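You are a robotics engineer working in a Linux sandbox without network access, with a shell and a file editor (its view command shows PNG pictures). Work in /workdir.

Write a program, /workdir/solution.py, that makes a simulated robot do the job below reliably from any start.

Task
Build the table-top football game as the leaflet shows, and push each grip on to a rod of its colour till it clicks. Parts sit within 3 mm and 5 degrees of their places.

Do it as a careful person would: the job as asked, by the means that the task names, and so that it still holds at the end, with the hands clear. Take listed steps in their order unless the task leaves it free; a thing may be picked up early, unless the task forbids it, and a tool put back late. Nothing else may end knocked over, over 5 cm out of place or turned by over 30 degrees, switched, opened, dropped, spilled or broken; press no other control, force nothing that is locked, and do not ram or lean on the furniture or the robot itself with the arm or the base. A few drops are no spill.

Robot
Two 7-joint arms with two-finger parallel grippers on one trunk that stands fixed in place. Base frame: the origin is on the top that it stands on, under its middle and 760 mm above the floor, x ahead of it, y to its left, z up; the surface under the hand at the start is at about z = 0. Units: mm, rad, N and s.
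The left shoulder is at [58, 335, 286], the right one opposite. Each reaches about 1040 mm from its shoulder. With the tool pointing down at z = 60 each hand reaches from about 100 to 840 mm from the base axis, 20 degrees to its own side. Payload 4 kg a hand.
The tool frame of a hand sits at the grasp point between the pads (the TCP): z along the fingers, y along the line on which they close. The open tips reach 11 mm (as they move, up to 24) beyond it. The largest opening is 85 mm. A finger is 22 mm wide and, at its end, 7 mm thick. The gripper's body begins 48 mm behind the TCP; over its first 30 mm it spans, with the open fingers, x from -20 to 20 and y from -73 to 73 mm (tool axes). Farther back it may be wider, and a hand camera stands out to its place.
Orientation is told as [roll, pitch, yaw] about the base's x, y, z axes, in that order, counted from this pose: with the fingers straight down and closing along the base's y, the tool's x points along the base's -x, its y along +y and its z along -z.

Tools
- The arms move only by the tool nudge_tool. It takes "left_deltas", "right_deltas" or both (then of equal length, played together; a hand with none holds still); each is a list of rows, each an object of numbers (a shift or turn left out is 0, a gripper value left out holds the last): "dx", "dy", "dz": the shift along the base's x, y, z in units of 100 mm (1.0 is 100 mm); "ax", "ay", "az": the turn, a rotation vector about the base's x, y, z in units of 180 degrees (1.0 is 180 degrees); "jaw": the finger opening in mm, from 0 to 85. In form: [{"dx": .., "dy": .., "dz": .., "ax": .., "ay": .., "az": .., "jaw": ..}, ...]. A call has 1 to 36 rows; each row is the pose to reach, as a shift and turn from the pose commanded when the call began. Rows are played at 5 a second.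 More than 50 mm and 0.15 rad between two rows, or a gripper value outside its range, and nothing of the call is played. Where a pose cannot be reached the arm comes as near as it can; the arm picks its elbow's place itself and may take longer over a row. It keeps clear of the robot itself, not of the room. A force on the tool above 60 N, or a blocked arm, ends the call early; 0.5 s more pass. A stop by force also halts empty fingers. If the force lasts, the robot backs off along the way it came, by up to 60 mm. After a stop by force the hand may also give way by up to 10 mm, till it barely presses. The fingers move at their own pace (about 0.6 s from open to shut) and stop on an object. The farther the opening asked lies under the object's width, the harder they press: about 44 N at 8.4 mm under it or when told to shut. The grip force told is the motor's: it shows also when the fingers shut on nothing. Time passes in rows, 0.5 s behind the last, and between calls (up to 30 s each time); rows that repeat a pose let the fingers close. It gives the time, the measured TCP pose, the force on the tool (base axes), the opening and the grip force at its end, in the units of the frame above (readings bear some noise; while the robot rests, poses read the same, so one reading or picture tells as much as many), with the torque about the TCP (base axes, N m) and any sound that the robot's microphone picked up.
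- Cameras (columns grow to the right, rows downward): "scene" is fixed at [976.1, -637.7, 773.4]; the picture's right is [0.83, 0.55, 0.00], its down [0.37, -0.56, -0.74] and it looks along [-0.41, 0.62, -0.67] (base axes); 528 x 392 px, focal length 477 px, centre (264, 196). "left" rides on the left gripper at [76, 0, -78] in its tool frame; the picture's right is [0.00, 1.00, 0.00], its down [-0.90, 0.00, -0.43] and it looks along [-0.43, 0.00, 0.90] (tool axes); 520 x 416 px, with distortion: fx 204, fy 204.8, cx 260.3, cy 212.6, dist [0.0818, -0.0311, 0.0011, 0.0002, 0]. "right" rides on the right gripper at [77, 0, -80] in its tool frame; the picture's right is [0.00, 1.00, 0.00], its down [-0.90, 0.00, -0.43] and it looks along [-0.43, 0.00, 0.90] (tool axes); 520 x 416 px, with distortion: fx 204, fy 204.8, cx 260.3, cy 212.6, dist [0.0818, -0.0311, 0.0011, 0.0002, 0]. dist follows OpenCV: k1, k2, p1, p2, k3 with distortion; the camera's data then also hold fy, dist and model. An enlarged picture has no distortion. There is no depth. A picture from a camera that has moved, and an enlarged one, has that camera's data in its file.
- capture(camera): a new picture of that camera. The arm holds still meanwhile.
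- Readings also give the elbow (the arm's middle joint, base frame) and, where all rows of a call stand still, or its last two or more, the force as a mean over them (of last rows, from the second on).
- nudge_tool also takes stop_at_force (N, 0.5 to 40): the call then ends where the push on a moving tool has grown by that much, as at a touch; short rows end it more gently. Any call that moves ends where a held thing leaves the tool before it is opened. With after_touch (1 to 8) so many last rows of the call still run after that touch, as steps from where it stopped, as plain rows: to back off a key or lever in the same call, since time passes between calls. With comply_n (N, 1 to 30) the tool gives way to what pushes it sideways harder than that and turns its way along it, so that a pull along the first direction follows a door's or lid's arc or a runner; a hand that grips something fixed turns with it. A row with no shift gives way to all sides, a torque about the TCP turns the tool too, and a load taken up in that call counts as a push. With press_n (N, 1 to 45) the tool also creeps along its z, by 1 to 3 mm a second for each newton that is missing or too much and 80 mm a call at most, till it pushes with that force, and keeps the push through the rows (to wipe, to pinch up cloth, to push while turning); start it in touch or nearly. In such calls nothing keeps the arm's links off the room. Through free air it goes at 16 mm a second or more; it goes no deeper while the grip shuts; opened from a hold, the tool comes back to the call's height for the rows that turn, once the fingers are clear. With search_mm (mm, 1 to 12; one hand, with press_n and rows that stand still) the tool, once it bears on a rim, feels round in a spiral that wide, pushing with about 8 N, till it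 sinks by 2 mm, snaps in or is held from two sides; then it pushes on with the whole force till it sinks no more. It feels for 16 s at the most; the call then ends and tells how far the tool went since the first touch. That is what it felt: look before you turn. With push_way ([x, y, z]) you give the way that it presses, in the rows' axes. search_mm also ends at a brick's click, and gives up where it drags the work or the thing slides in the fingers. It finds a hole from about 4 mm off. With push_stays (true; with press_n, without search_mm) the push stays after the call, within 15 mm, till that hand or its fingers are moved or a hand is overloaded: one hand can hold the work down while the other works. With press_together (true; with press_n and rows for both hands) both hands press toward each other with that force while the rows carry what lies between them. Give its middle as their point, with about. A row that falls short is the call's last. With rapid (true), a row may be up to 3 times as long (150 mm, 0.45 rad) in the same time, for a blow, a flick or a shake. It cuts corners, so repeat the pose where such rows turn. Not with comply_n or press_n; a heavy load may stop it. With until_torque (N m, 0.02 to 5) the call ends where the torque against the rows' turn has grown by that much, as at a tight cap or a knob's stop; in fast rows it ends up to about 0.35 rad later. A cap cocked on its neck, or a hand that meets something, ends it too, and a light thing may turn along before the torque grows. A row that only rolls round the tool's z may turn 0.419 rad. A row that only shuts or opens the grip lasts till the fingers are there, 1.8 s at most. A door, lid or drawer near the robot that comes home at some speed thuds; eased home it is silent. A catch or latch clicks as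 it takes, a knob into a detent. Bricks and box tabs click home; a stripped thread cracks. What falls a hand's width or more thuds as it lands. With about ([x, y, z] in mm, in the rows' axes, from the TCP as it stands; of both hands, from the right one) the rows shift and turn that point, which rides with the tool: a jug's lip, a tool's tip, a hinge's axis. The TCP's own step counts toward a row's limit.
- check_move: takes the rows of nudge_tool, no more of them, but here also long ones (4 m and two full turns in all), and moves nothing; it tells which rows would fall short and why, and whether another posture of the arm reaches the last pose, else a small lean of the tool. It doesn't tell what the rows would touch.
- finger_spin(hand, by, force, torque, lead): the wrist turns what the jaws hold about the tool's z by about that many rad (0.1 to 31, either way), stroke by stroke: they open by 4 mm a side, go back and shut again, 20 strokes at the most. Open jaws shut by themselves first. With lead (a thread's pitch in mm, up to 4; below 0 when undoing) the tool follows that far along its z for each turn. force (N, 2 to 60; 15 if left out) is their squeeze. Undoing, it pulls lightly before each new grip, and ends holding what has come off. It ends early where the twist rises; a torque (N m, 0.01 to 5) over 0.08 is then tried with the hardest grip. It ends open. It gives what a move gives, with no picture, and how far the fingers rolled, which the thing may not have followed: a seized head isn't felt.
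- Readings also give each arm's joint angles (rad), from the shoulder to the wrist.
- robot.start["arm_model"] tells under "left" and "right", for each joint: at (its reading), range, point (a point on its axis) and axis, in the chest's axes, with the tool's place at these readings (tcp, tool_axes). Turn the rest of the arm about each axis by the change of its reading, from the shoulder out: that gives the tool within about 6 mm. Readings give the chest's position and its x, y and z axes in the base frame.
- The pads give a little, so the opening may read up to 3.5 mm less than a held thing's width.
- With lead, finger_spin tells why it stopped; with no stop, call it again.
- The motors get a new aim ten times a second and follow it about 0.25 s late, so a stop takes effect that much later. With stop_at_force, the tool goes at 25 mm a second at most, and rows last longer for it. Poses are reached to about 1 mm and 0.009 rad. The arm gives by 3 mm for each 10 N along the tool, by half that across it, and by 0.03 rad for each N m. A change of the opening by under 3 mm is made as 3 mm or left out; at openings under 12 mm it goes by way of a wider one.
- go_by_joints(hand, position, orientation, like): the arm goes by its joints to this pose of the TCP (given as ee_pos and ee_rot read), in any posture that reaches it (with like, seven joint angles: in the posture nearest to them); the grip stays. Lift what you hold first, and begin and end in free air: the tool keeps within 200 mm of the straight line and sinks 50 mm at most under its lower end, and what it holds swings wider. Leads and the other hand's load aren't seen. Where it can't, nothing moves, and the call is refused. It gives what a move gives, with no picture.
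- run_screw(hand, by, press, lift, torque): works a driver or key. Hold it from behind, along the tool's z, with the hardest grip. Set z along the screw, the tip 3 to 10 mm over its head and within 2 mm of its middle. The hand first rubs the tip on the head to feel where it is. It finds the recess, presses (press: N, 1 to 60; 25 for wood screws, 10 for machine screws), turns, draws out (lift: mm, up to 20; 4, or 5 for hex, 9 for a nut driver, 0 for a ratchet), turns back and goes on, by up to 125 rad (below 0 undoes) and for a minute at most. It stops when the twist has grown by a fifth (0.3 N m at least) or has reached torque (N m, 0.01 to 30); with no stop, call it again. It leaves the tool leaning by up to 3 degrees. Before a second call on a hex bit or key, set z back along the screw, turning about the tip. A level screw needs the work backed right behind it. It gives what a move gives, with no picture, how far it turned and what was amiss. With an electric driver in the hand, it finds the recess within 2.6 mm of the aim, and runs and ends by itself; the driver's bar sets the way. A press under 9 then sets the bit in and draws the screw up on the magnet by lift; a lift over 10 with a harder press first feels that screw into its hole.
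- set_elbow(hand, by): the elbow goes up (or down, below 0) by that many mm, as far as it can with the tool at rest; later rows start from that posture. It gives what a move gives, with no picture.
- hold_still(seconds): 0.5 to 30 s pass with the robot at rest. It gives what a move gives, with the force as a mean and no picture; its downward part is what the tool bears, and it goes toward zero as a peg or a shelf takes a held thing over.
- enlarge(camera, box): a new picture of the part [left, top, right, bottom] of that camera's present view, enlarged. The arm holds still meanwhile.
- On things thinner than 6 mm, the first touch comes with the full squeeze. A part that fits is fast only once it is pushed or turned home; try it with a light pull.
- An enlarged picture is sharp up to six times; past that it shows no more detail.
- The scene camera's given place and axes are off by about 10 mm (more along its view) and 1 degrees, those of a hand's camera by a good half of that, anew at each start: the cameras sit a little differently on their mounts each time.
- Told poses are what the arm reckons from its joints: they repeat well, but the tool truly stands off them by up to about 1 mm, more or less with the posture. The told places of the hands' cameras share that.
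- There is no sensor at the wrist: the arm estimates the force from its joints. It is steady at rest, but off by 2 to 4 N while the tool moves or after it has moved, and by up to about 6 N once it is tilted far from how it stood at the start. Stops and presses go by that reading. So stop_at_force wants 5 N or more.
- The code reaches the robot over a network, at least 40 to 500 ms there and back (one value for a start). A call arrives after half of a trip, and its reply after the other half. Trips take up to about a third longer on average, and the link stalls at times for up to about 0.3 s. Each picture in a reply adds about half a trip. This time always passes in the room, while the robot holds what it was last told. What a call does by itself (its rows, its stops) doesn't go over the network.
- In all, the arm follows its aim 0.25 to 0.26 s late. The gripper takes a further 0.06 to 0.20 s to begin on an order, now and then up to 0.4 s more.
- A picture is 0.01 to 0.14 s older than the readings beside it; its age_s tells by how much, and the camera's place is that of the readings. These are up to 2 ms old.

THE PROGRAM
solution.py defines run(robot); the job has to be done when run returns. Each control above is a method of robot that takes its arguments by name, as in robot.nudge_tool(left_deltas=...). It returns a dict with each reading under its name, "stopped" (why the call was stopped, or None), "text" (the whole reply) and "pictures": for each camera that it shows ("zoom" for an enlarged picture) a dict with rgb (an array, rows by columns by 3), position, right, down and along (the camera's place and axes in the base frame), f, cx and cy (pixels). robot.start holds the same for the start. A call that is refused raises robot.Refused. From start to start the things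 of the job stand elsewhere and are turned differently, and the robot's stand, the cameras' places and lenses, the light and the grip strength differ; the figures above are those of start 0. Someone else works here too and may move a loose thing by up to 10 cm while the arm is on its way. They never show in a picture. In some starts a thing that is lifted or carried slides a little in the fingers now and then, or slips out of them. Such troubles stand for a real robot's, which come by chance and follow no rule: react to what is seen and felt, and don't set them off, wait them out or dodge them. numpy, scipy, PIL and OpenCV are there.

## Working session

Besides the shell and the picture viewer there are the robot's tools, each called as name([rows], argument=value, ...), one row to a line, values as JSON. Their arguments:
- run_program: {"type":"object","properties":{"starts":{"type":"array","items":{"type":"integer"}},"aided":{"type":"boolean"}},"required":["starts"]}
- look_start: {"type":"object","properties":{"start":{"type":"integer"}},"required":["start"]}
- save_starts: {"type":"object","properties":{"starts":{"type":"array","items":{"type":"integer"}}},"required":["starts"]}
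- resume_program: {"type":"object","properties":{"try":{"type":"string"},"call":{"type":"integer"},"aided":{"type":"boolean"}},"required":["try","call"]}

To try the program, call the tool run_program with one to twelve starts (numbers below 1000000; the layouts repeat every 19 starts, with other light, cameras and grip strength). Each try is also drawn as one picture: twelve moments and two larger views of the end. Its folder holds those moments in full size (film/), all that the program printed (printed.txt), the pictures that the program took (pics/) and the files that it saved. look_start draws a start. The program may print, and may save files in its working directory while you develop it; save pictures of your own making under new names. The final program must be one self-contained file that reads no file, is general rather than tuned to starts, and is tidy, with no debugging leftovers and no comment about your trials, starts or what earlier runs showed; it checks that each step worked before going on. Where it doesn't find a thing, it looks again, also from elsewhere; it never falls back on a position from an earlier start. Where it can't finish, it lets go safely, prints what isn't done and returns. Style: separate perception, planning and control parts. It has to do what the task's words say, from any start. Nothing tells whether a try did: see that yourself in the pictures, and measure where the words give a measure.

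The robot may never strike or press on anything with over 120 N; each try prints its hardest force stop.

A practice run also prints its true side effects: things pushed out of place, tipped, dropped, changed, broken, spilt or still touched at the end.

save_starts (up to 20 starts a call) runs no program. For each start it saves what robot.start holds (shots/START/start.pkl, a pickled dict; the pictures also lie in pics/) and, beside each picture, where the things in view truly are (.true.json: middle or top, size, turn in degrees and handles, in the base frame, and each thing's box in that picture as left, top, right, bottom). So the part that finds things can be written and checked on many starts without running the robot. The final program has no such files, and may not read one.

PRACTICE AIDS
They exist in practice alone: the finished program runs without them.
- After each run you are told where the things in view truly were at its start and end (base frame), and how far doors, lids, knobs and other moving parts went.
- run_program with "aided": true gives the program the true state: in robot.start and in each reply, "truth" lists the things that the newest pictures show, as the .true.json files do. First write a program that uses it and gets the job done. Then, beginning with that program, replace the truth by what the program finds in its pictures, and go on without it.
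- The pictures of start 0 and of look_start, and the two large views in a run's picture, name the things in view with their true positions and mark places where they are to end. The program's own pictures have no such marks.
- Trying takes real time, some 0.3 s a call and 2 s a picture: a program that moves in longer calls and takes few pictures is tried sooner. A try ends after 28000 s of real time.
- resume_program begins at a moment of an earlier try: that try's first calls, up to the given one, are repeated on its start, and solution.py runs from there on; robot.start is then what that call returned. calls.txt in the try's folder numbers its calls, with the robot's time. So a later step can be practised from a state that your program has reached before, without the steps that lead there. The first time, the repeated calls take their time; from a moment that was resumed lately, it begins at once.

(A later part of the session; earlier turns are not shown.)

```bash
cd /workdir && cat src/e_gfind* src/f_arm* src/g_grasps*
```

```text
# ---- Finding things --------------------------------------------------------------------

def level_grid(xs, ys, z, cell):
    """Points of a level rectangle, as the pixels of a map."""
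    x, y = np.meshgrid(np.arange(xs[0], xs[1] + 0.1, cell), np.arange(ys[0], ys[1] + 0.1, cell))
    return np.dstack([x, y, np.full(x.shape, float(z))])


def spot_case(view):
    """Roughly where the case is, from its pitch's colours and lines; None if it is not in view."""
    table, green = level_grid(*WORKSPACE, FLOOR_Z, 6.0), view.mask("green")
    density = cv2.GaussianBlur(view.read(green, view.project(table)[0]), (0, 0), 10)
    middle = table[np.unravel_index(density.argmax(), density.shape)]
    span = 2 * int(5 * view.project(middle)[1]) + 5
    light = view.image.min(2)
    ridges = (light > 1.15 * cv2.blur(light, (span, span))) & (cv2.blur(green.astype(np.float32), (span, span)) > 0.35)
    layers = np.dstack([green, view.mask("red"), view.mask("blue"), ridges]).astype(np.float32)
    x, y, _ = level_grid((-140, 140), (-74, 74), 0, 2.0).transpose(2, 0, 1)
    area = (np.abs(x) > 107) & (np.abs(y) < 34)
    lines = (np.abs(x) < 2.5) | (np.abs(np.hypot(x, y) - 23.3) < 2.5)
    pattern = np.dstack([1.0 - 2 * area, 3 * area * (x < 0), 3 * area * (x > 0), 12 * (lines - lines.mean())]).astype(np.float32)
    window = level_grid((-240, 240), (-134, 134), FLOOR_Z, 2.0)

    def match(angle):
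        frame = shift(*middle[:2]) @ turn(Z, angle)
        ground = view.read(layers, view.project(apply(frame, window))[0])
        _, score, _, (column, row) = cv2.minMaxLoc(cv2.matchTemplate(ground, pattern, cv2.TM_CCORR))
        return score / area.size, angle, frame @ shift(2 * column - 100, 2 * row - 60)

    rough = max(map(match, np.arange(0, 360, 6.0)))[1]
    score, _, where = max(map(match, rough + np.arange(-4, 4.1, 1.0)))
    return where if score > 0.3 else None


class Plan:
    """Views laid flat, as maps of the table at any height."""

    CELL = 2.0

    def __init__(self, views, known=()):
        self.views, self.origin = views, np.array(WORKSPACE)[:, 0]
        self.size = tuple(int(span / self.CELL) for span in np.ptp(WORKSPACE, axis=1))
        self.known, self.cover = known, boxes_of(known)
        solids = [solid for thing in known for solid in outer_solids(thing)]
        self.shown = [~(view.hidden | view.cover(solids, 2)) for view in views]

    def map(self, colour, levels, unseen=0.0):
        """How surely an upright body that spans the levels has that colour, for each cell."""
        total, weight = np.float32(1e-3 * unseen), np.float32(1e-3)
        for view, shown in zip(self.views, self.shown):
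            layers = np.dstack([view.mask(colour) & shown, shown]).astype(np.float32)
            flat = np.min([self._flatten(view, layers, z) for z in levels], 0)
            total, weight = total + flat[..., 0], weight + flat[..., 1]
        return total / weight

    def _flatten(self, view, layers, z):
        cells = np.float32([(0, 0), (50, 0), (0, 50), (50, 50)]) + np.float32((view.on_level(view.centre, z)[0, :2] - self.origin) / self.CELL)
        pixels = view.project(np.c_[cells * self.CELL + self.origin, np.full(4, z)])[0]
        return cv2.warpPerspective(layers, cv2.getPerspectiveTransform(np.float32(pixels), cells), self.size)

    def at(self, ground, points):
        """The values of a map at points."""
        cells = np.clip(((points[..., :2] - self.origin) / self.CELL).round().astype(int), 0, np.array(self.size) - 1)
        return ground[cells[..., 1], cells[..., 0]]

    def blobs(self, ground):
        """The middle, the extent and the area of each patch of a map."""
        _, _, stats, middles = cv2.connectedComponentsWithStats((ground > 0.5).astype(np.uint8))
        return [(middle, box[:4], box[4] * self.CELL ** 2) for middle, box in zip(middles[1:] * self.CELL + self.origin, stats[1:])]

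    def footprints(self, ground, length, width, least=0.45):
        """The poses on the table of rectangles of that size that stand out in a map, best first."""
        inner = [int(side / self.CELL / 2 - 0.4) * 2 + 1 for side in (length, width)]
        outer = [inner[0] + 12, inner[1] + 8]
        share, found = np.prod(inner) / np.prod(outer), []
        solid = cv2.morphologyEx(ground, cv2.MORPH_OPEN, np.ones((inner[1] // 2 + 1,) * 2, np.uint8))
        for _, (left, top, wide, high), area in self.blobs(solid):
            if area < 0.3 * length * width or np.hypot(wide, high) < 0.45 * inner[0]:
                continue
            middle, span = (float(left + wide / 2), float(top + high / 2)), int(np.hypot(wide, high) + outer[0] / 2)
            for angle in np.arange(0, 180, np.clip(300 / length, 1.5, 6)):
                warp = cv2.getRotationMatrix2D(middle, angle, 1.0) + [[0, 0, span / 2 - middle[0]], [0, 0, span / 2 - middle[1]]]
                turned = cv2.warpAffine(ground, warp, (span, span))
                inside, both = (cv2.blur(turned, tuple(size), borderType=cv2.BORDER_CONSTANT) for size in (inner, outer))
                score = inside - (both - share * inside) / (1 - share)
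                if score.max() > least:
                    peaks = (score > least) & (score == cv2.dilate(score, np.ones(inner[::-1], np.uint8)))
                    for row, column in np.argwhere(peaks)[:12]:
                        spot = (cv2.invertAffineTransform(warp) @ [column, row, 1]) * self.CELL + self.origin
                        found.append((score[row, column], shift(*spot) @ turn(Z, angle)))
        best = []
        for _, where in sorted(found, key=lambda entry: -entry[0]):
            if all(np.any(np.abs(apply(inverse(other), where[:3, 3])[:2]) > (0.8 * length, 0.9 * width)) for other in best):
                best.append(where)
        return best

    def best_fit(self, kind, guesses, reaches):
        """The best fit from some guesses of one thing's pose, in the views that show it best."""
        def merit(pair):
            view, shown = pair
            pixels, scale = view.project(kind.hull.placed(guesses[0]).edge_points(10))
            steepness = unit(view.eye - guesses[0][:3, 3])[2]
            return view.read(shown, pixels).mean() ** 3 * np.sqrt(scale.min()) * steepness ** 2

        best = Fit(guesses[0], None, 0.0, 0.0)
        for view, _ in sorted(zip(self.views, self.shown), key=merit, reverse=True)[:3]:
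            for guess in guesses if best.support < 0.8 else ():
                found = fit([view], kind, guess, on_table(guess), self.cover, reaches)
                if found.seen > 0.4 and found.support > best.support:
                    best = found
        return best


def outer_solids(thing):
    """Convex solids that take in a thing and all that it hides."""
    if thing.kind is CASE:
        return [Box.spanning((-x, x), (-y, y), (0, z)).placed(thing.pose).corners() for x, y, z in ((150, 85, WALL_Z), (176, 36, FLOOR_Z))]
    return [box.corners() for box in thing.boxes()]


def leaflet_poses(plan):
    """The pose of the leaflet, from its bright sheet, as a list that is empty if it is not seen."""
    lean = LEAFLET.boxes[0].frame[:3, :3]
    rows = [(height, np.linspace(-195, 195, 9), 1.0) for height in (15, 100, 200, 280)]
    rows += [(height, np.array([-228, 228]), -0.5) for height in (15, 100, 200, 280)]
    rows += [(height, np.linspace(-195, 195, 9), -1.0) for height in (-18, 323)]
    maps = {height: cv2.blur(plan.map("paper", [height * lean[2, 2]], unseen=0.4), (7, 7)) for height, _, _ in rows}

    def best(spots, angles):
        found = []
        for angle in angles:
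            frame = turn(Z, angle)[:3, :3] @ lean
            scores = sum(weight * plan.at(maps[height], spots[:, None] + corners([0], ys, [height]) @ frame.T).mean(1) for height, ys, weight in rows)
            found.append((scores.max(), angle, spots[scores.argmax()]))
        return max(found, key=lambda entry: entry[0])

    _, angle, spot = best(level_grid(*WORKSPACE, 0, 20.0).reshape(-1, 3), range(0, 360, 6))
    score, angle, spot = best(spot + level_grid((-30, 30), (-30, 30), 0, 3.0).reshape(-1, 3), angle + np.arange(-6, 7))
    if score < 1.8:
        return []
    rough = shift(*spot) @ turn(Z, angle)
    found = plan.best_fit(LEAFLET, [rough], (14, 7, 3, 2))
    return [found.pose if found.support > 0.5 and apart(found.pose, rough)[0] < 25 else rough]


def rod_guesses(plan, kind):
    """Poses of upright rods, from rows of men on a steel shaft."""
    men = [middle for middle, _, area in plan.blobs(plan.map(kind.colour, (kind.rest - 4, kind.rest + 13))) if 30 < area < 330]
    steel, guesses = plan.map("steel", [kind.rest], unseen=0.5), []
    for first, last in itertools.combinations(men, 2):
        middle = (first + last) / 2
        has_third = any(np.linalg.norm(man - middle) < 6 for man in men)
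        if abs(np.linalg.norm(last - first) - np.ptp(kind.men)) < 6 and has_third == (len(kind.men) == 3):
            ways = [shift(*middle, kind.rest) @ turn(Z, heading(way)) for way in (last - first, first - last)]
            shaft = corners(np.r_[-100:-68:4, 70:102:4], (-2, 0, 2), [0])
            if plan.at(steel, apply(ways[0], shaft)).reshape(-1, 3).max(1).mean() > 0.45:
                guesses.append(ways[:1])
    return guesses


def long_end(plan, where):
    """How surely the end of a rod's shaft that the pose takes for the long one is so: from -1 to 1."""
    steel = plan.map("steel", [where[2, 3]], unseen=0.5)
    tip = corners(np.arange(111, 121.0), (-2, 0, 2), [0])
    shares = [plan.at(steel, apply(where, tip * way)).reshape(-1, 3).max(1).mean() for way in (1, -1)]
    return shares[0] - shares[1]


def holder_poses(plan):
    """The pose of the rod holder, as a list that is empty if it is not seen; all four rods in it give it away."""
    rods = [thing.pose for thing in plan.known if thing.kind in RODS and thing.base is None]
    ground = ndimage.grey_closing(plan.map(HOLDER.colour, [3]), 11)
    if not rods:
        spots = [[spot, spot @ turn(Z, 90)] for spot in plan.footprints(ground, 174, 174)]
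        fits = [plan.best_fit(HOLDER, ways, (16, 12, 6, 3, 1.5)) for ways in spots]
        return [found.pose for found in sorted(fits, key=lambda found: -found.support) if found.support > 0.45]
    spots = [levelled(rod, 0) @ shift(y=slot) for rod in rods for slot in HOLDER_SLOTS]
    floor = corners(np.arange(-70, 71.0, 5), np.arange(-85, 86.0, 5), [0])

    def merit(spot):
        inside = sum(np.linalg.norm(apply(inverse(spot), rod[:3, 3])[:2]) < 75 for rod in rods)
        return inside + plan.at(ground, apply(spot, floor)).mean()

    return [max(spots, key=merit)]


def find(plan, kind, least):
    """The poses of the loose things of a kind that the plan's views bear out by at least so much, the surest first."""
    if kind in (LEAFLET, HOLDER):
        return leaflet_poses(plan) if kind is LEAFLET else holder_poses(plan)
    if kind in RODS:
        guesses = rod_guesses(plan, kind)
    else:
        if kind is GOAL:
            spots, ways = plan.footprints(plan.map("paper", [2 * kind.rest]), 55, 34), (90, -90)
        else:
            spots = plan.footprints(plan.map(kind.colour, [kind.rest, 12]), *kind.size[:2], least=0.35 if kind in STRIPS else 0.5)
            ways = (0,)
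        guesses = [[spot @ shift(z=kind.rest) @ turn(Z, way) for way in ways] for spot in spots]
    poses = []
    for found in sorted((plan.best_fit(kind, ways, (6, 3, 1.5, 0.8)) for ways in guesses), key=lambda found: -found.support):
        if found.support > least - 0.15 * (kind in RODS) and all(apart(found.pose, other)[0] > 12 for other in poses):
            poses.append(found.pose @ turn(Z, 180 * (kind in RODS and long_end(plan, found.pose) < 0)))
    return poses


def take_stock(views, known, least):
    """The things of the kit that views show besides the known ones."""
    things = []
    for kind, count in STOCK.items():
        missing = count - sum(thing.kind is kind for thing in known)
        if missing:
            things += [Thing(kind, where) for where in find(Plan(views, known + things), kind, least)[:missing]]
    return things


# ======================================================================================
# Planning
# ======================================================================================

class Arm:
    """The kinematics of one arm. All methods take many postures or poses at once."""

    MARGINS = np.array([0.2, 0.2, 0.2, 0.1, 0.25, 0.12, 0.2])  # kept to the joints' ends
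    LEAST_BEND = {3: 0.45, 5: 0.25}  # elbow and wrist are not stretched further than this
    LENGTH = 790.0  # from the shoulder to the wrist, at the most
    SWIVELS = (-0.3, 0.3, -0.9, 0.9)  # readings of the third joint, the best first

    def __init__(self, model, start):
        chest = pose(np.array(start["chest axes"]).T, start["chest position"])
        self.known = np.array(model["at"])
        self.low, self.high = np.array(model["range"]).T + [self.MARGINS, -self.MARGINS]
        for joint, bend in self.LEAST_BEND.items():
            self.low[joint] = bend
        self.points = apply(chest, model["point"])
        self.axes = unit(np.array(model["axis"]) @ chest[:3, :3].T)
        self.tool = chest @ pose(np.array(model["tool_axes"]).T, model["tcp"])
        self.wrist = apply(inverse(self.tool), self.points[5])
        self.shoulder = self.points[1]

    def forward(self, postures):
        """The joints' points and axes, and the tool's pose."""
        rotation, offset = np.tile(np.eye(3), (len(postures), 1, 1)), 0.0
        points, axes = [], []
        for point, axis, angles in zip(self.points, self.axes, (postures - self.known).T):
            points.append(rotation @ point + offset)
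            axes.append(rotation @ axis)
            rotation = rotation @ Rotation.from_rotvec(np.outer(angles, axis)).as_matrix()
            offset = points[-1] - rotation @ point
        frames = np.tile(np.eye(4), (len(postures), 1, 1))
        frames[:, :3, :3], frames[:, :3, 3] = rotation, offset
        return np.stack(points, 1), np.stack(axes, 1), frames @ self.tool

    def solve(self, tools, swivels):
        """Postures with the elbow up that reach the poses, and which of them are fit for use."""
        wrists = tools[:, :3, :3] @ self.wrist + tools[:, :3, 3]
        postures = np.tile([0, 0.6, 0, 1.4, 0, 0, 0.0], (len(tools), 1))
        postures[:, 2] = swivels
        points, axes, _ = self.forward(postures)
        postures[:, 0] = self._angle(points[:, 5] - self.shoulder, wrists - self.shoulder, axes[:, 0])
        for _ in range(10):
            points, axes, _ = self.forward(postures)
            miss = wrists - points[:, 5]
            rates = np.cross(axes, points[:, 5:6] - points)[:, [0, 1, 3]]
            normal = rates @ rates.transpose(0, 2, 1) + 50 * np.eye(3)
            step = np.linalg.solve(normal, rates @ miss[..., None])[..., 0]
            postures[:, [0, 1, 3]] += step / np.maximum(1, np.abs(step).max(1, keepdims=True) / 0.5)
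        last_axis = tools[:, :3, :3] @ (self.tool[:3, :3].T @ self.axes[6])
        axes = self.forward(postures)[1]
        hinge = unit(np.cross(axes[:, 6], last_axis))
        postures[:, 4] = self._angle(axes[:, 5], hinge, axes[:, 4])
        postures[:, 5] = self._angle(axes[:, 6], last_axis, hinge)
        postures[:, 6] = self._angle(self.forward(postures)[2][:, :3, 0], tools[:, :3, 0], last_axis)
        return postures, (np.linalg.norm(miss, axis=1) < 1) & (self.slack(postures) > 0)

    def slack(self, postures):
        """How far the nearest joint is from the end of its working range."""
        return np.minimum(postures - self.low, self.high - postures).min(-1)

    def spheres(self, postures):
        """Centres and radii of spheres that cover the links up to the gripper."""
        points = self.forward(postures)[0]
        links = [(1, 3, 9, 50), (3, 5, 8, 44), (5, 6, 5, 40)]
        centres = np.concatenate([np.linspace(points[:, a], points[:, b], count, axis=1) for a, b, count, _ in links], 1)
        return centres, np.concatenate([np.full(count, radius) for _, _, count, radius in links])

    @staticmethod
    def _angle(start, end, axis):
        """The turn about an axis that takes one direction to another."""
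        start, end = (v - axis * (v * axis).sum(1, keepdims=True) for v in (start, end))
        return np.arctan2((np.cross(start, end) * axis).sum(1), (start * end).sum(1))


# ---- Grasps and seats ------------------------------------------------------------------

Grasp = namedtuple("Grasp", "tool width opening cost")  # the tool's pose in the thing's axes
LEANS = (0, -12, 12, -24, 24, -35, 35, -45, -55)  # about the fingers' closing line; above 0 lowers the camera
ROLLS = (0, -12, 12, -24, 24, -36, 36, -48, 48)  # about a rod
SPARES = (14, 9, 6)  # how much wider than a thing the fingers come to it, the safest first


def pinches(spot, facing, lowest, width, cost=0.0, leans=LEANS):
    """Grasps from above about a spot, with the camera facing that way and no fingertip below lowest."""
    grasps = []
    for lean in leans:
        sine, cosine = np.sin(np.radians(lean)), np.cos(np.radians(lean))
        inset = (spot[2] - lowest - FINGER_HALF * abs(sine)) / cosine
        aside = np.sign(lean) * np.clip(6 - inset, 0, 6)  # a shallow hold is at the tip's lower corner
        tool = shift(*spot) @ turn(Z, facing + 180) @ turn(Y, -lean) @ TOOL_DOWN @ shift(-aside, 0, inset - tip_reach(width))
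        grasps.append(Grasp(tool, width, width + SPARES[0], cost))
    return grasps


def goal_grasps():
    """By the sides behind the ribs, or else from front to back across the roof."""
    grasps, ribs = [], Box.spanning((-17, 3.5), (-40, 40), (-21, 22))
    for facing in (0, 180):
        for lean in LEANS[:7]:
            sides = (pinches((x, 0, 11), facing, -4, 55, leans=[lean]) for x in np.arange(9, 24.0))
            grasps += next((side for side in sides if ribs.distance(apply(side[0].tool, hand_spheres(57)[0])).min() > 0), [])
        grasps += pinches((0, 0, 17), facing + 90, 3.5, 33.8, cost=0.8)
    return grasps


def strip_grasps(kind):
    """Across the width, best so near an end that the camera sees its hole."""
    places = ((60, 0), (20, 0.3), (100, 0.5), (-50, 0.8)) if kind is RAIL else ((0, 0), (35, 0.3), (-35, 0.5))
    return [grasp for end, facing in ((1, 0), (-1, 180)) for x, cost in places for grasp in pinches((end * x, 0, 0), facing, -4, 16, cost)]


def rod_grasps(kind):
    """By the chest of a man near the middle."""
    men = [x for x in kind.men if abs(x) < 30]
    return [grasp for x in men for facing in (0, 180) for grasp in pinches((x, 0, 4), facing, -9, 12, abs(x - 5) / 100)]


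def grip_grasps():
    """Across the grip, with the camera on the side of its hole."""
    return [grasp for x, cost in ((3, 0), (11, 0.3), (-4, 0.3)) for grasp in pinches((x, 0, 0), 180, -6, 16, cost)]


def shifting_grasps(kind):
    """Grasps that serve to set a thing down elsewhere."""
    if kind not in GRIPS:
        return GRASPS[kind]
    across = [pinches((x, 0, 0), facing, -6, 16, abs(x) / 50) for x in (0, -14, 14) for facing in (0, 180)]
    return sum(across + [pinches((0, 0, 0), facing, -6, 2 * GRIP_HALF, 0.3) for facing in (90, -90)], [])


def tail_grasps():
    """On the short end of a rod that lies in the case."""
    grasps = [grasp for x, facing in itertools.product((2, -2), (180, 0))
              for grasp in pinches((ROD_TAIL + x, 0, 0), facing, -12, 6, (2 - x) / 10 + 0.1 * (facing == 0))]
    return [grasp._replace(tool=turn(X, roll) @ grasp.tool) for grasp in grasps for roll in ROLLS]


GRASPS = {GOAL: goal_grasps(), **{kind: strip_grasps(kind) for kind in STRIPS},
          **{kind: rod_grasps(kind) for kind in RODS}, **{kind: grip_grasps() for kind in GRIPS}}
TAIL_GRASPS = tail_grasps()

Seat = namedtuple("Seat", "kind pose depth")  # in the case's axes; depth is how far the part goes down into it
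SEATS = (
    Seat(GOAL, turn(Z, 180) @ shift(152.95, 0, FLOOR_Z + 20.5), WALL_Z - FLOOR_Z),
    Seat(GOAL, shift(152.95, 0, FLOOR_Z + 20.5), WALL_Z - FLOOR_Z),
    Seat(RED_DEFENCE, shift(-90, 0, ROD_Z) @ turn(Z, -90), 8),
    Seat(RED_ATTACK, shift(30, 0, ROD_Z) @ turn(Z, -90), 8),
    Seat(BLUE_ATTACK, shift(-30, 0, ROD_Z) @ turn(Z, 90), 8),
    Seat(BLUE_DEFENCE, shift(90, 0, ROD_Z) @ turn(Z, 90), 8),
    Seat(RAIL, shift(0, -PIN_Y, WALL_Z + 6), PIN_Z - WALL_Z),
    Seat(RAIL, shift(0, PIN_Y, WALL_Z + 6), PIN_Z - WALL_Z),
    Seat(BLUE_BAR, shift(PIN_X, 0, WALL_Z + 18) @ turn(Z, 90), PIN_Z - WALL_Z - 12),
    Seat(RED_BAR, shift(-PIN_X, 0, WALL_Z + 18) @ turn(Z, 90), PIN_Z - WALL_Z - 12),
)
GRIP_ON_ROD = shift(ROD_TIP + GRIP_HALF - GRIP_DEPTH)
RUN_UP = GRIP_DEPTH + 9  # how far from its place on the rod a grip is lined up


def seat_of(kind):
    return next(seat for seat in SEATS if seat.kind is kind)


def equal_poses(kind, where):
    """The poses in which a thing of this kind looks and fits the same."""
    if kind in STRIPS:
        return [where, where @ turn(Z, 180)]
    return [where @ turn(X, roll) for roll in ROLLS] if kind in GRIPS else [where]
```

```bash
cd /workdir && cat src/h_planner* src/h_tchooser*
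```

```text
# ---- Postures and ways -----------------------------------------------------------------

Station = namedtuple("Station", "tool posture")
Load = namedtuple("Load", "thing held width origin")  # a thing in the fingers: its pose in the tool's axes, and where it lay
STAND_OFF = shift(z=-95)  # from a grasp to the place from which the hand looks at it
RELEASE = 8.0  # how far the fingers open to let a thing go
TIGHT = -1.5  # the room at which the fingers have used up a thing's margin


def hover_height(kind):
    """How far above its seat a part is brought before it is set down."""
    return 60 if kind is GOAL else 70 if kind in RODS else 45


class Planner:
    """Finds postures, viewpoints and ways that the arms can reach and that touch nothing."""

    def __init__(self, start, table):
        self.arms = {side: Arm(start["arm_model"][side], start) for side in SIDES}
        self.stands = [Thing(STAND, shift(*arm.points[0, :2])) for arm in self.arms.values()]
        self.stands += [Thing(STAND, shift(z=z)) for z in (0, 350, 700)]
        self.table = table
        self.ceiling = 0.0  # while the table is not known, the hands stay above this height

    def reach(self, side, groups):
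        """For groups of tool poses: a posture for each pose, and a cost that is infinite out of reach."""
        groups = np.asarray(groups)
        arm, (count, size) = self.arms[side], groups.shape[:2]
        costs, postures = np.full(count, np.inf), np.zeros((count, size, 7))
        wrists = groups[..., :3, :3] @ arm.wrist + groups[..., :3, 3]
        near = (np.linalg.norm(wrists - arm.shoulder, axis=-1) < arm.LENGTH).all(1)
        for rank, swivel in enumerate(arm.SWIVELS if near.any() else ()):
            found, usable = (value.reshape(near.sum(), size, -1) for value in arm.solve(groups[near].reshape(-1, 4, 4), swivel))
            cost = 0.15 * rank + 3 * np.maximum(0.25 - arm.slack(found).min(1), 0)
            cost[~usable.all((1, 2)) | (np.ptp(found, axis=1).max(1) > 1.5)] = np.inf
            better = cost < costs[near]
            rows = np.flatnonzero(near)[better]
            costs[rows], postures[rows] = cost[better], found[better]
        lean = np.degrees(np.arccos(np.clip(-groups[:, 0, 2, 2], -1, 1)))
        return postures, costs + lean / 60 + (lean / 35) ** 2

    def station(self, side, tool):
        postures, costs = self.reach(side, [[tool]])
        if not np.isfinite(costs[0]):
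            raise Trouble(f"the {side} hand cannot reach {tool[:3, 3].round()}")
        return Station(tool, postures[0, 0])

    def gaps(self, side, tools, postures, opening, ignore=(), load=None, other=None):
        """For each pose, the least room that is left round the arm, the hand and its load."""
        tools, (centres, radii) = np.asarray(tools), hand_spheres(opening)
        things = self.table.besides(*ignore, load and load.thing)
        if load is not None:
            points = apply(load.held, np.vstack([box.edge_points(8) for box in load.thing.kind.boxes]))
            centres, radii = np.vstack([points, centres]), np.r_[np.zeros(len(points)), radii]
        hand, (links, link_radii) = spread(tools, centres), self.arms[side].spheres(postures)
        room = np.minimum(room_left(hand, radii, things + self.stands), 20 * room_left(links, link_radii + 2, things))
        room = np.minimum(room, (hand[..., 2] - radii).min(1) - self.ceiling - 1.2)
        return room if other is None else np.minimum(room, self.gaps_to_other(side, tools, postures, other))

    def gaps_to_other(self, side, tools, postures, other):
        """For each pose, the room that is left to the other arm at its station."""
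        def body(arm, poses, bends):
            bulk, (links, radii) = np.vstack([hand_bulk(FULLY_OPEN), (0, 0, -20, 42)]), arm.spheres(bends)
            return np.concatenate([links, spread(poses, bulk[:, :3])], 1), np.r_[radii, bulk[:, 3]]

        own, radii = body(self.arms[side], tools, postures)
        theirs, _ = body(self.arms[opposite(side)], other.tool[None], other.posture[None])
        return (np.linalg.norm(own[:, :, None] - theirs[0], axis=-1) - radii[:, None] - radii).min((1, 2)) - 8

    def can_swing(self, side, start, goal, other):
        """Whether an empty hand has ample room to go between two stations by its joints."""
        postures = np.linspace(start.posture, goal.posture, 24)
        return self.gaps(side, self.arms[side].forward(postures)[2], postures, FULLY_OPEN, other=other).min() > 40

    def route(self, side, start, goal, opening, load=None, other=None):
        """Stations along a low, clear way between two stations; None if there is none."""
        arm, ends = self.arms[side], np.array([start.tool[:3, 3], goal.tool[:3, 3]])
        first = arm.solve(start.tool[None], start.posture[2])[0][0]
        for height, slant in itertools.product((0, 130, 170, 220, 280, 340, 400, 460), (0.0, 0.3)):
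            shares = np.array([0, slant, 1 - slant, 1])
            marks = ends[0] + shares[:, None] * (ends[1] - ends[0])
            marks[1:3, 2] = np.maximum(marks[1:3, 2], height)
            effort = np.maximum(np.linalg.norm(np.diff(marks, axis=0), axis=1) / 14, np.diff(shares) * np.abs(goal.posture - first).max() / 0.06)
            steps = np.concatenate([leg + np.arange(n) / n for leg, n in enumerate(np.ceil(effort).astype(int)) if n] + [[3]])
            blend = first + np.interp(steps, range(4), shares)[:, None] * (goal.posture - first)
            tools = arm.forward(blend)[2]
            tools[:, :3, 3] = np.column_stack([np.interp(steps, range(4), column) for column in marks.T])
            tools[0], tools[-1] = start.tool, goal.tool
            postures = arm.solve(tools, blend[:, 2])[0]
            misses = np.linalg.norm(arm.forward(postures)[2][:, :3, 3] - tools[:, :3, 3], axis=1)
            slack = arm.slack(postures)
            if misses.max() > 3 or slack.min() < min(slack[0], 0) - 0.08 or np.abs(np.diff(postures, axis=0)).max(initial=0) > 0.4:
                continue
            room = self.gaps(side, tools, postures, opening, load=load, other=other)
            gone = np.linalg.norm(tools[:, None, :3, 3] - ends, axis=2)
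            needed = np.minimum(room[[0, -1]], 10) + 0.3 * np.maximum(gone - 15, 0)
            if np.all(room >= np.minimum(needed.min(1), 22) - 3):
                return list(map(Station, tools, postures))
        return None

    def swing_within(self, side, way, other):
        """The first and the last station of a long stretch of a way that an empty hand can swing across; None if there is none."""
        ends = [int(share * (len(way) - 1)) for share in (0, 0.1, 0.2, 0.35)]
        for first, cut in sorted(itertools.product(ends, ends), key=sum):
            if self.can_swing(side, way[first], way[-1 - cut], other):
                return first, len(way) - 1 - cut
        return None

    def is_covered(self, thing, where):
        """Whether a thing would catch on another if it were lifted straight up from a pose."""
        hull = thing.kind.hull.placed(where)
        points = np.vstack([box.edge_points(5) for box in boxes_of(self.table.besides(thing))])
        points = points[np.abs(points[:, 2] - hull.corners()[:, 2].max() - 52) < 50]
        return bool(np.any(hull.distance(np.c_[points[:, :2], np.full(len(points), hull.frame[2, 3])]) < 4))

    def way_up(self, side, start, load):
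        """Tool poses that lift a load: straight up, or first sideways from under what covers it."""
        lift = hover_height(load.thing.kind) * Z
        if not self.is_covered(load.thing, load.origin):
            return [moved(start.tool, lift)]
        for aside in np.pad(np.vstack([ring(distance, 12) for distance in (20, 40, 70)]), ((0, 0), (0, 1))):
            tools = [moved(start.tool, 3 * Z + share * aside) for share in np.linspace(0, 1, 8)] + [moved(start.tool, aside + lift)]
            room = self.gaps(side, tools, np.tile(start.posture, (len(tools), 1)), round(load.width), load=load)
            if room.min() > min(room[0], 0) - 0.5 and not self.is_covered(load.thing, moved(load.origin, aside)):
                return tools
        raise Trouble(f"the {load.thing.kind.name} cannot be got out from where it lies")

    def viewpoint(self, side, target, height, posture, unlike=()):
        """A station from which the hand's camera sees a point from as nearly above as may be.

        With other tool poses in unlike, it is one that sees the point quite otherwise than they do."""
        places = [(0, 0, 0)] + list(itertools.product((0.3, 0.55, 0.8, 1.1), range(0, 360, 45), (0.0, 0.5, 1.0)))
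        cameras = np.array([shift(*target) @ turn(Z, way) @ shift(-aside * height, 0, height)
                            @ turn(Y, 180 - facing * np.degrees(np.arctan(aside))) for aside, way, facing in places])
        tools = (cameras[:, None] @ [turn(Z, spin) @ inverse(CAMERA_MOUNT) for spin in range(0, 360, 30)]).reshape(-1, 4, 4)

        def sights(poses):
            return spread(np.linalg.inv(poses @ CAMERA_MOUNT), np.array([target]))[:, 0]

        across, down = (sights(tools)[:, :2] / sights(tools)[:, 2:]).T
        tools = tools[(np.abs(across) < 0.6) & (down > -0.5) & (down < 0.1)]
        postures, costs = self.reach(side, tools[:, None])
        costs = 0.4 * costs + np.linalg.norm(tools[:, :2, 3] - target[:2], axis=1) / 150 + 0.3 * np.abs(postures[:, 0] - posture).max(1)
        if len(unlike):
            turned = np.linalg.norm(tools[:, None, :3, :3] - np.array(unlike)[:, :3, :3], axis=(2, 3))
            shifted = np.linalg.norm(sights(tools)[:, None] - sights(np.array(unlike)), axis=2)
            costs -= (2 * turned + np.minimum(shifted, 250) / 70).min(1)
        else:
            costs += np.linalg.norm(sights(tools)[:, :2], axis=1) / 150
        for index in cheapest(costs):
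            if self.gaps(side, tools[index][None], postures[index], FULLY_OPEN)[0] > 25:
                return Station(tools[index], postures[index, 0])
        raise Trouble(f"the {side} hand has no view of {np.round(target)}")

    def sight_of_pitch(self, tool, opening, load):
        """How firmly the lines that a hand's camera would see from a pose fix the pose of the case."""
        camera, points = tool @ CAMERA_MOUNT, apply(self.table.case.pose, CASE.marks)
        boxes = hand_boxes(tool, opening) + boxes_of(self.table.besides(load and load.thing))
        boxes += Thing(load.thing.kind, tool @ load.held).boxes() if load else []
        local, normals = apply(inverse(camera), points), np.cross(Z, CASE.ways)
        shown = (np.abs(local[:, :2]) < local[:, 2:] * (1.1, 0.88)).all(1) & ~blocked(camera[:3, 3], points, boxes, 4)
        slopes = np.c_[normals[:, :2], np.cross(CASE.marks, normals)[:, 2] / 100] * unit(camera[:3, 3] - points)[:, 2:]
        return np.linalg.eigvalsh(slopes[shown].T @ slopes[shown])[0]

    def peek(self, side, tool, opening, load):
        """A station at or near a pose, turned like it, from which the camera sees the pitch well."""
        steps = (0, -40, 40, -80, 80, -130, 130)
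        offsets = corners(steps, steps, (0, 45, 90)) @ self.table.case.pose[:3, :3].T
        tools = np.array([moved(tool, offset) for offset in offsets])
        postures, costs = self.reach(side, np.stack([tools, np.broadcast_to(tool, tools.shape)], 1))
        for index in np.flatnonzero(np.isfinite(costs)):
            sight = self.sight_of_pitch(tools[index], opening, load)
            costs[index] += np.linalg.norm(offsets[index]) / 100 + 6 / (sight + 0.3)
        for index in cheapest(costs):
            if self.gaps(side, tools[index][None], postures[index, :1], opening, load=load)[0] > (15 if index else TIGHT):
                return Station(tools[index], postures[index, 0])
        raise Trouble(f"the {side} hand has no view of the pitch")

    def room_at(self, side, tools, postures, opening, ignore=()):
        """The least room that the hand has on straight ways from the first of the poses to each of the others."""
        room = self.gaps(side, tools[:1], postures[:1], opening, ignore)[0]
        if room < TIGHT:
            return room
        ways = list(itertools.product(range(1, len(tools)), (0.06, 0.15, 0.3, 0.6, 1.0)))
        path = [between(tools[0], tools[end], share) for end, share in ways]
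        bends = np.array([postures[0] + (postures[end] - postures[0]) * share for end, share in ways])
        return min(room, self.gaps(side, path, bends, opening, ignore).min())

    def rest(self, side):
        """Where an idle hand waits."""
        way = 70 if side == "left" else -70
        return self.station(side, shift(*self.arms[side].shoulder[:2], 380) @ turn(Z, way) @ shift(460) @ turn(Z, 180 - 1.3 * way) @ TOOL_DOWN)


def opposite(side):
    return SIDES[1 - SIDES.index(side)]


def cheapest(costs):
    return np.argsort(costs)[:np.isfinite(costs).sum()]


def spread(poses, points):
    """The same points in each of many poses."""
    return points @ poses[:, :3, :3].transpose(0, 2, 1) + poses[:, None, :3, 3]


def room_left(centres, radii, things):
    """For each row of spheres, how far the nearest one stays outside the margins of the things."""
    room, radii = np.full(centres.shape[:2], 60.0), np.broadcast_to(radii, centres.shape[:2])
    for thing in things:
        near = thing.kind.hull.placed(thing.pose).distance(centres) - radii < 40
        for box in thing.boxes() if near.any() else ():
            room[near] = np.minimum(room[near], box.distance(centres[near]) - radii[near] - thing.kind.margin)
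    return room.min(1)


# ---- Hands, grasps and places ----------------------------------------------------------

Carry = namedtuple("Carry", "cost side thing grasp goal brace", defaults=[None])  # brace: the other hand's grasp


class Chooser:
    """Chooses which hand takes which thing, how, and where to."""

    AWKWARD = 2.8  # the cost from which on it pays to set a thing down elsewhere first

    def __init__(self, planner):
        self.planner, self.table = planner, planner.table

    def stations_at(self, side, kind, places, grasps, run_up=None):
        """For each place and grasp: the tool in the grasp, backed off and on its way in, with the postures and the cost."""
        tools, lift = (np.asarray(places)[:, None] @ [grasp.tool for grasp in grasps]).reshape(-1, 4, 4), hover_height(kind) * Z
        offsets = [lift] if run_up is None else [run_up, run_up + lift]
        tools = np.stack([tools, tools @ STAND_OFF] + [moved(tools, offset) for offset in offsets], 1)
        postures, costs = self.planner.reach(side, tools)
        return [value.reshape(len(places), len(grasps), *value.shape[1:]) for value in (tools, postures, costs)]

    def holds(self, side, thing, grasps):
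        """The grasps by which a hand can take a thing where it lies, each with its cost and the arm's postures."""
        (tools,), (postures,), (costs,) = self.stations_at(side, thing.kind, [thing.pose], grasps)
        covered = thing.base is None and self.planner.is_covered(thing, thing.pose)
        for index in np.flatnonzero(np.isfinite(costs)):
            grasp, options = grasps[index], []
            for rank, spare in enumerate(SPARES):
                room = self.planner.room_at(side, tools[index], postures[index], round(grasp.width + spare), [thing])
                if room > TIGHT:
                    options.append((0.3 * rank + 0.8 * max(0.5 - room, 0), spare))
                if not TIGHT - 5 < room < 0.5:
                    break
            if options:
                cost, spare = min(options)
                yield grasp._replace(opening=grasp.width + spare, cost=grasp.cost + cost + 0.6 * costs[index] + self.AWKWARD * covered), postures[index]

    def hold_on(self, thing):
        """The hand and the grasp by which it is easiest to take hold of a thing."""
        holds = [(side, grasp) for side in SIDES for grasp, _ in self.holds(side, thing, GRASPS[thing.kind])]
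        if not holds:
            raise Trouble(f"no hand can get at the {thing.kind.name}")
        return min(holds, key=lambda hold: hold[1].cost)

    def carries(self, things, goals, grasps, run_up=None):
        """Ways to take one of some things and set it into one of some poses, the easiest first."""
        options = []
        for thing, side in itertools.product(things, SIDES):
            holds = list(self.holds(side, thing, grasps))
            if holds:
                usable, starts = zip(*holds)
                tools, postures, costs = self.stations_at(side, thing.kind, goals, usable, run_up)
                costs += [grasp.cost for grasp in usable] + 0.15 * np.abs(postures[:, :, 0] - np.array(starts)[:, 0]).max(-1)
                options += [(Carry(costs[n, g], side, thing, usable[g], goals[n]), tools[n, g], postures[n, g])
                            for n, g in np.argwhere(np.isfinite(costs))]
        for carry, tools, postures in sorted(options, key=lambda option: option[0].cost):
            if self.planner.room_at(carry.side, tools, postures, round(carry.grasp.width + RELEASE), [carry.thing]) > 0:
                yield carry

    def braced(self, carries, rod):
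        """Those carries of a grip during which the other hand can hold the rod's short end."""
        holds = {}
        for carry in itertools.islice(carries, 200):
            side = opposite(carry.side)
            if side not in holds:
                holds[side] = sorted(self.holds(side, rod, TAIL_GRASPS), key=lambda hold: hold[0].cost)
            if holds[side]:
                grasps, postures = zip(*holds[side])
                tools, postures, home = rod.pose @ [grasp.tool for grasp in grasps], np.array(postures), carry.goal @ carry.grasp.tool
                pushers = [self.planner.station(carry.side, moved(home, back * rod.pose[:3, 0])) for back in (0, RUN_UP)]
                room = np.minimum(self.planner.gaps_to_other(side, tools, postures[:, 0], pushers[0]),
                                  self.planner.gaps_to_other(side, tools @ STAND_OFF, postures[:, 1], pushers[1]))
                costs = [grasp.cost for grasp in grasps] + np.maximum(30 - room, 0) / 30 + np.where(room > 5, 0, np.inf)
                if np.isfinite(costs.min()):
                    yield carry._replace(cost=carry.cost + costs.min(), brace=grasps[costs.argmin()])

    def has_route(self, carry, rod=None):
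        """Whether there is a clear way for a carry, and for the hand that holds the rod meanwhile."""
        planner, (side, thing, grasp), other = self.planner, carry[1:4], opposite(carry.side)
        ends = [planner.station(side, moved(where @ grasp.tool, (0, 0, hover_height(thing.kind)))) for where in (thing.pose, carry.goal)]
        if not planner.route(side, *ends, round(grasp.width), Load(thing, inverse(grasp.tool), grasp.width, thing.pose), planner.rest(other)):
            return False
        return rod is None or planner.route(other, planner.rest(other), planner.station(other, rod.pose @ carry.brace.tool @ STAND_OFF),
                                            FULLY_OPEN, other=planner.station(side, moved(carry.goal @ grasp.tool, RUN_UP * rod.pose[:3, 0])))

    def with_route(self, carries, rod=None):
        """The first of some carries for which there is a clear way; None if there is none."""
        return next((carry for carry in itertools.islice(carries, 8) if self.has_route(carry, rod)), None)

    def fitting(self, things, goal, rod=None):
        """The best carry that fits one of some things; a grip goes on to a rod. None if there is none."""
        kind = things[0].kind
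        carries = self.carries(things, equal_poses(kind, goal), GRASPS[kind], rod and RUN_UP * rod.pose[:3, 0])
        if rod is not None:
            carries = sorted(itertools.islice(self.braced(carries, rod), 30), key=lambda carry: carry.cost)
        return self.with_route(carries, rod)

    def relay(self, things, is_good):
        """A carry that sets one of some things down at a free place that a test finds good; None if there is none."""
        for thing in things:
            for spot in itertools.islice(self.free_places(thing), 24):
                carry = self.with_route(self.carries([thing], [spot], shifting_grasps(thing.kind)))
                stand_in = Thing(thing.kind, spot)
                with self.table.supposing(self.table.besides(thing) + [stand_in]):
                    if carry and is_good(stand_in):
                        return carry
        return None

    def towards(self, things, goal, rod=None):
        """The next carry that brings one of some things to a goal: straight there, or to a handier place first."""
        if not things:
            raise Trouble("the part is not to be found")

        def is_handier(thing):
            onward = self.fitting([thing], goal, rod)
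            return onward and (direct is None or onward.cost < direct.cost - 0.8)

        direct = self.fitting(things, goal, rod)
        carry = direct if direct and direct.cost < self.AWKWARD else self.relay(things, is_handier) or direct
        if carry is None:
            raise Trouble(f"no hand can bring the {things[0].kind.name} to its place")
        return carry

    def stays_in_reach(self, thing):
        """Whether a hand will get at a thing when its turn has come."""
        fixtures = [other for other in self.table.things if other.kind in (CASE, LEAFLET, HOLDER)]
        with self.table.supposing(fixtures + self.fitted_before(thing.kind)):
            holds = itertools.chain(*(self.holds(side, thing, shifting_grasps(thing.kind)) for side in SIDES))
            return any(grasp.cost < self.AWKWARD for grasp, _ in holds)

    def fitted_before(self, kind):
        """The parts that may be in the case by the time that one of this kind is due."""
        seats = itertools.takewhile(lambda seat: seat.kind is not kind, SEATS)
        parts = [Thing(seat.kind, self.table.case.pose @ seat.pose) for seat in seats]
        return parts + [Thing(kind, part.pose @ GRIP_ON_ROD) for part in parts if kind in GRIPS and part.kind in RODS]

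    def free_places(self, thing):
        """Poses on the table, with room round them, in which a thing can be set down; the handiest first."""
        kind, case = thing.kind, self.table.case
        spots = np.array([spot for spot in level_grid(*WORKSPACE, kind.rest, 25.0).reshape(-1, 3)
                          if cv2.pointPolygonTest(self.table.outline, spot[:2], True) > 0])
        tools = np.array([[shift(*spot[:2], 20) @ turn(Z, 180) @ TOOL_DOWN] for spot in spots])
        effort = sum(np.minimum(self.planner.reach(side, tools)[1], 1.5) for side in SIDES)
        effort += np.linalg.norm(spots - thing.pose[:3, 3], axis=1) / 600
        places = np.array([shift(*spot) @ turn(Z, heading(case.pose[:3, 0]) + angle) for spot in spots for angle in range(0, 360, 90)])
        rims = spread(places, kind.hull.edge_points(25))
        others = self.table.besides(thing) + self.fitted_before(RED_GRIP) + self.planner.stands
        room = np.min([other.kind.hull.placed(other.pose).distance(rims).min(1) for other in others], 0)
        on_top = [all(cv2.pointPolygonTest(self.table.outline, corner[:2], True) > -15 for corner in apply(place, kind.hull.corners()[::2])) for place in places]
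        tried = []
        for index in cheapest(effort.repeat(4) - np.minimum(room, 70) / 50 + np.where((room > 25) & on_top, 0, np.inf)):
            if all(max(apart(places[index], other)) > 60 for other in tried):
                tried.append(places[index])
                yield places[index]
```

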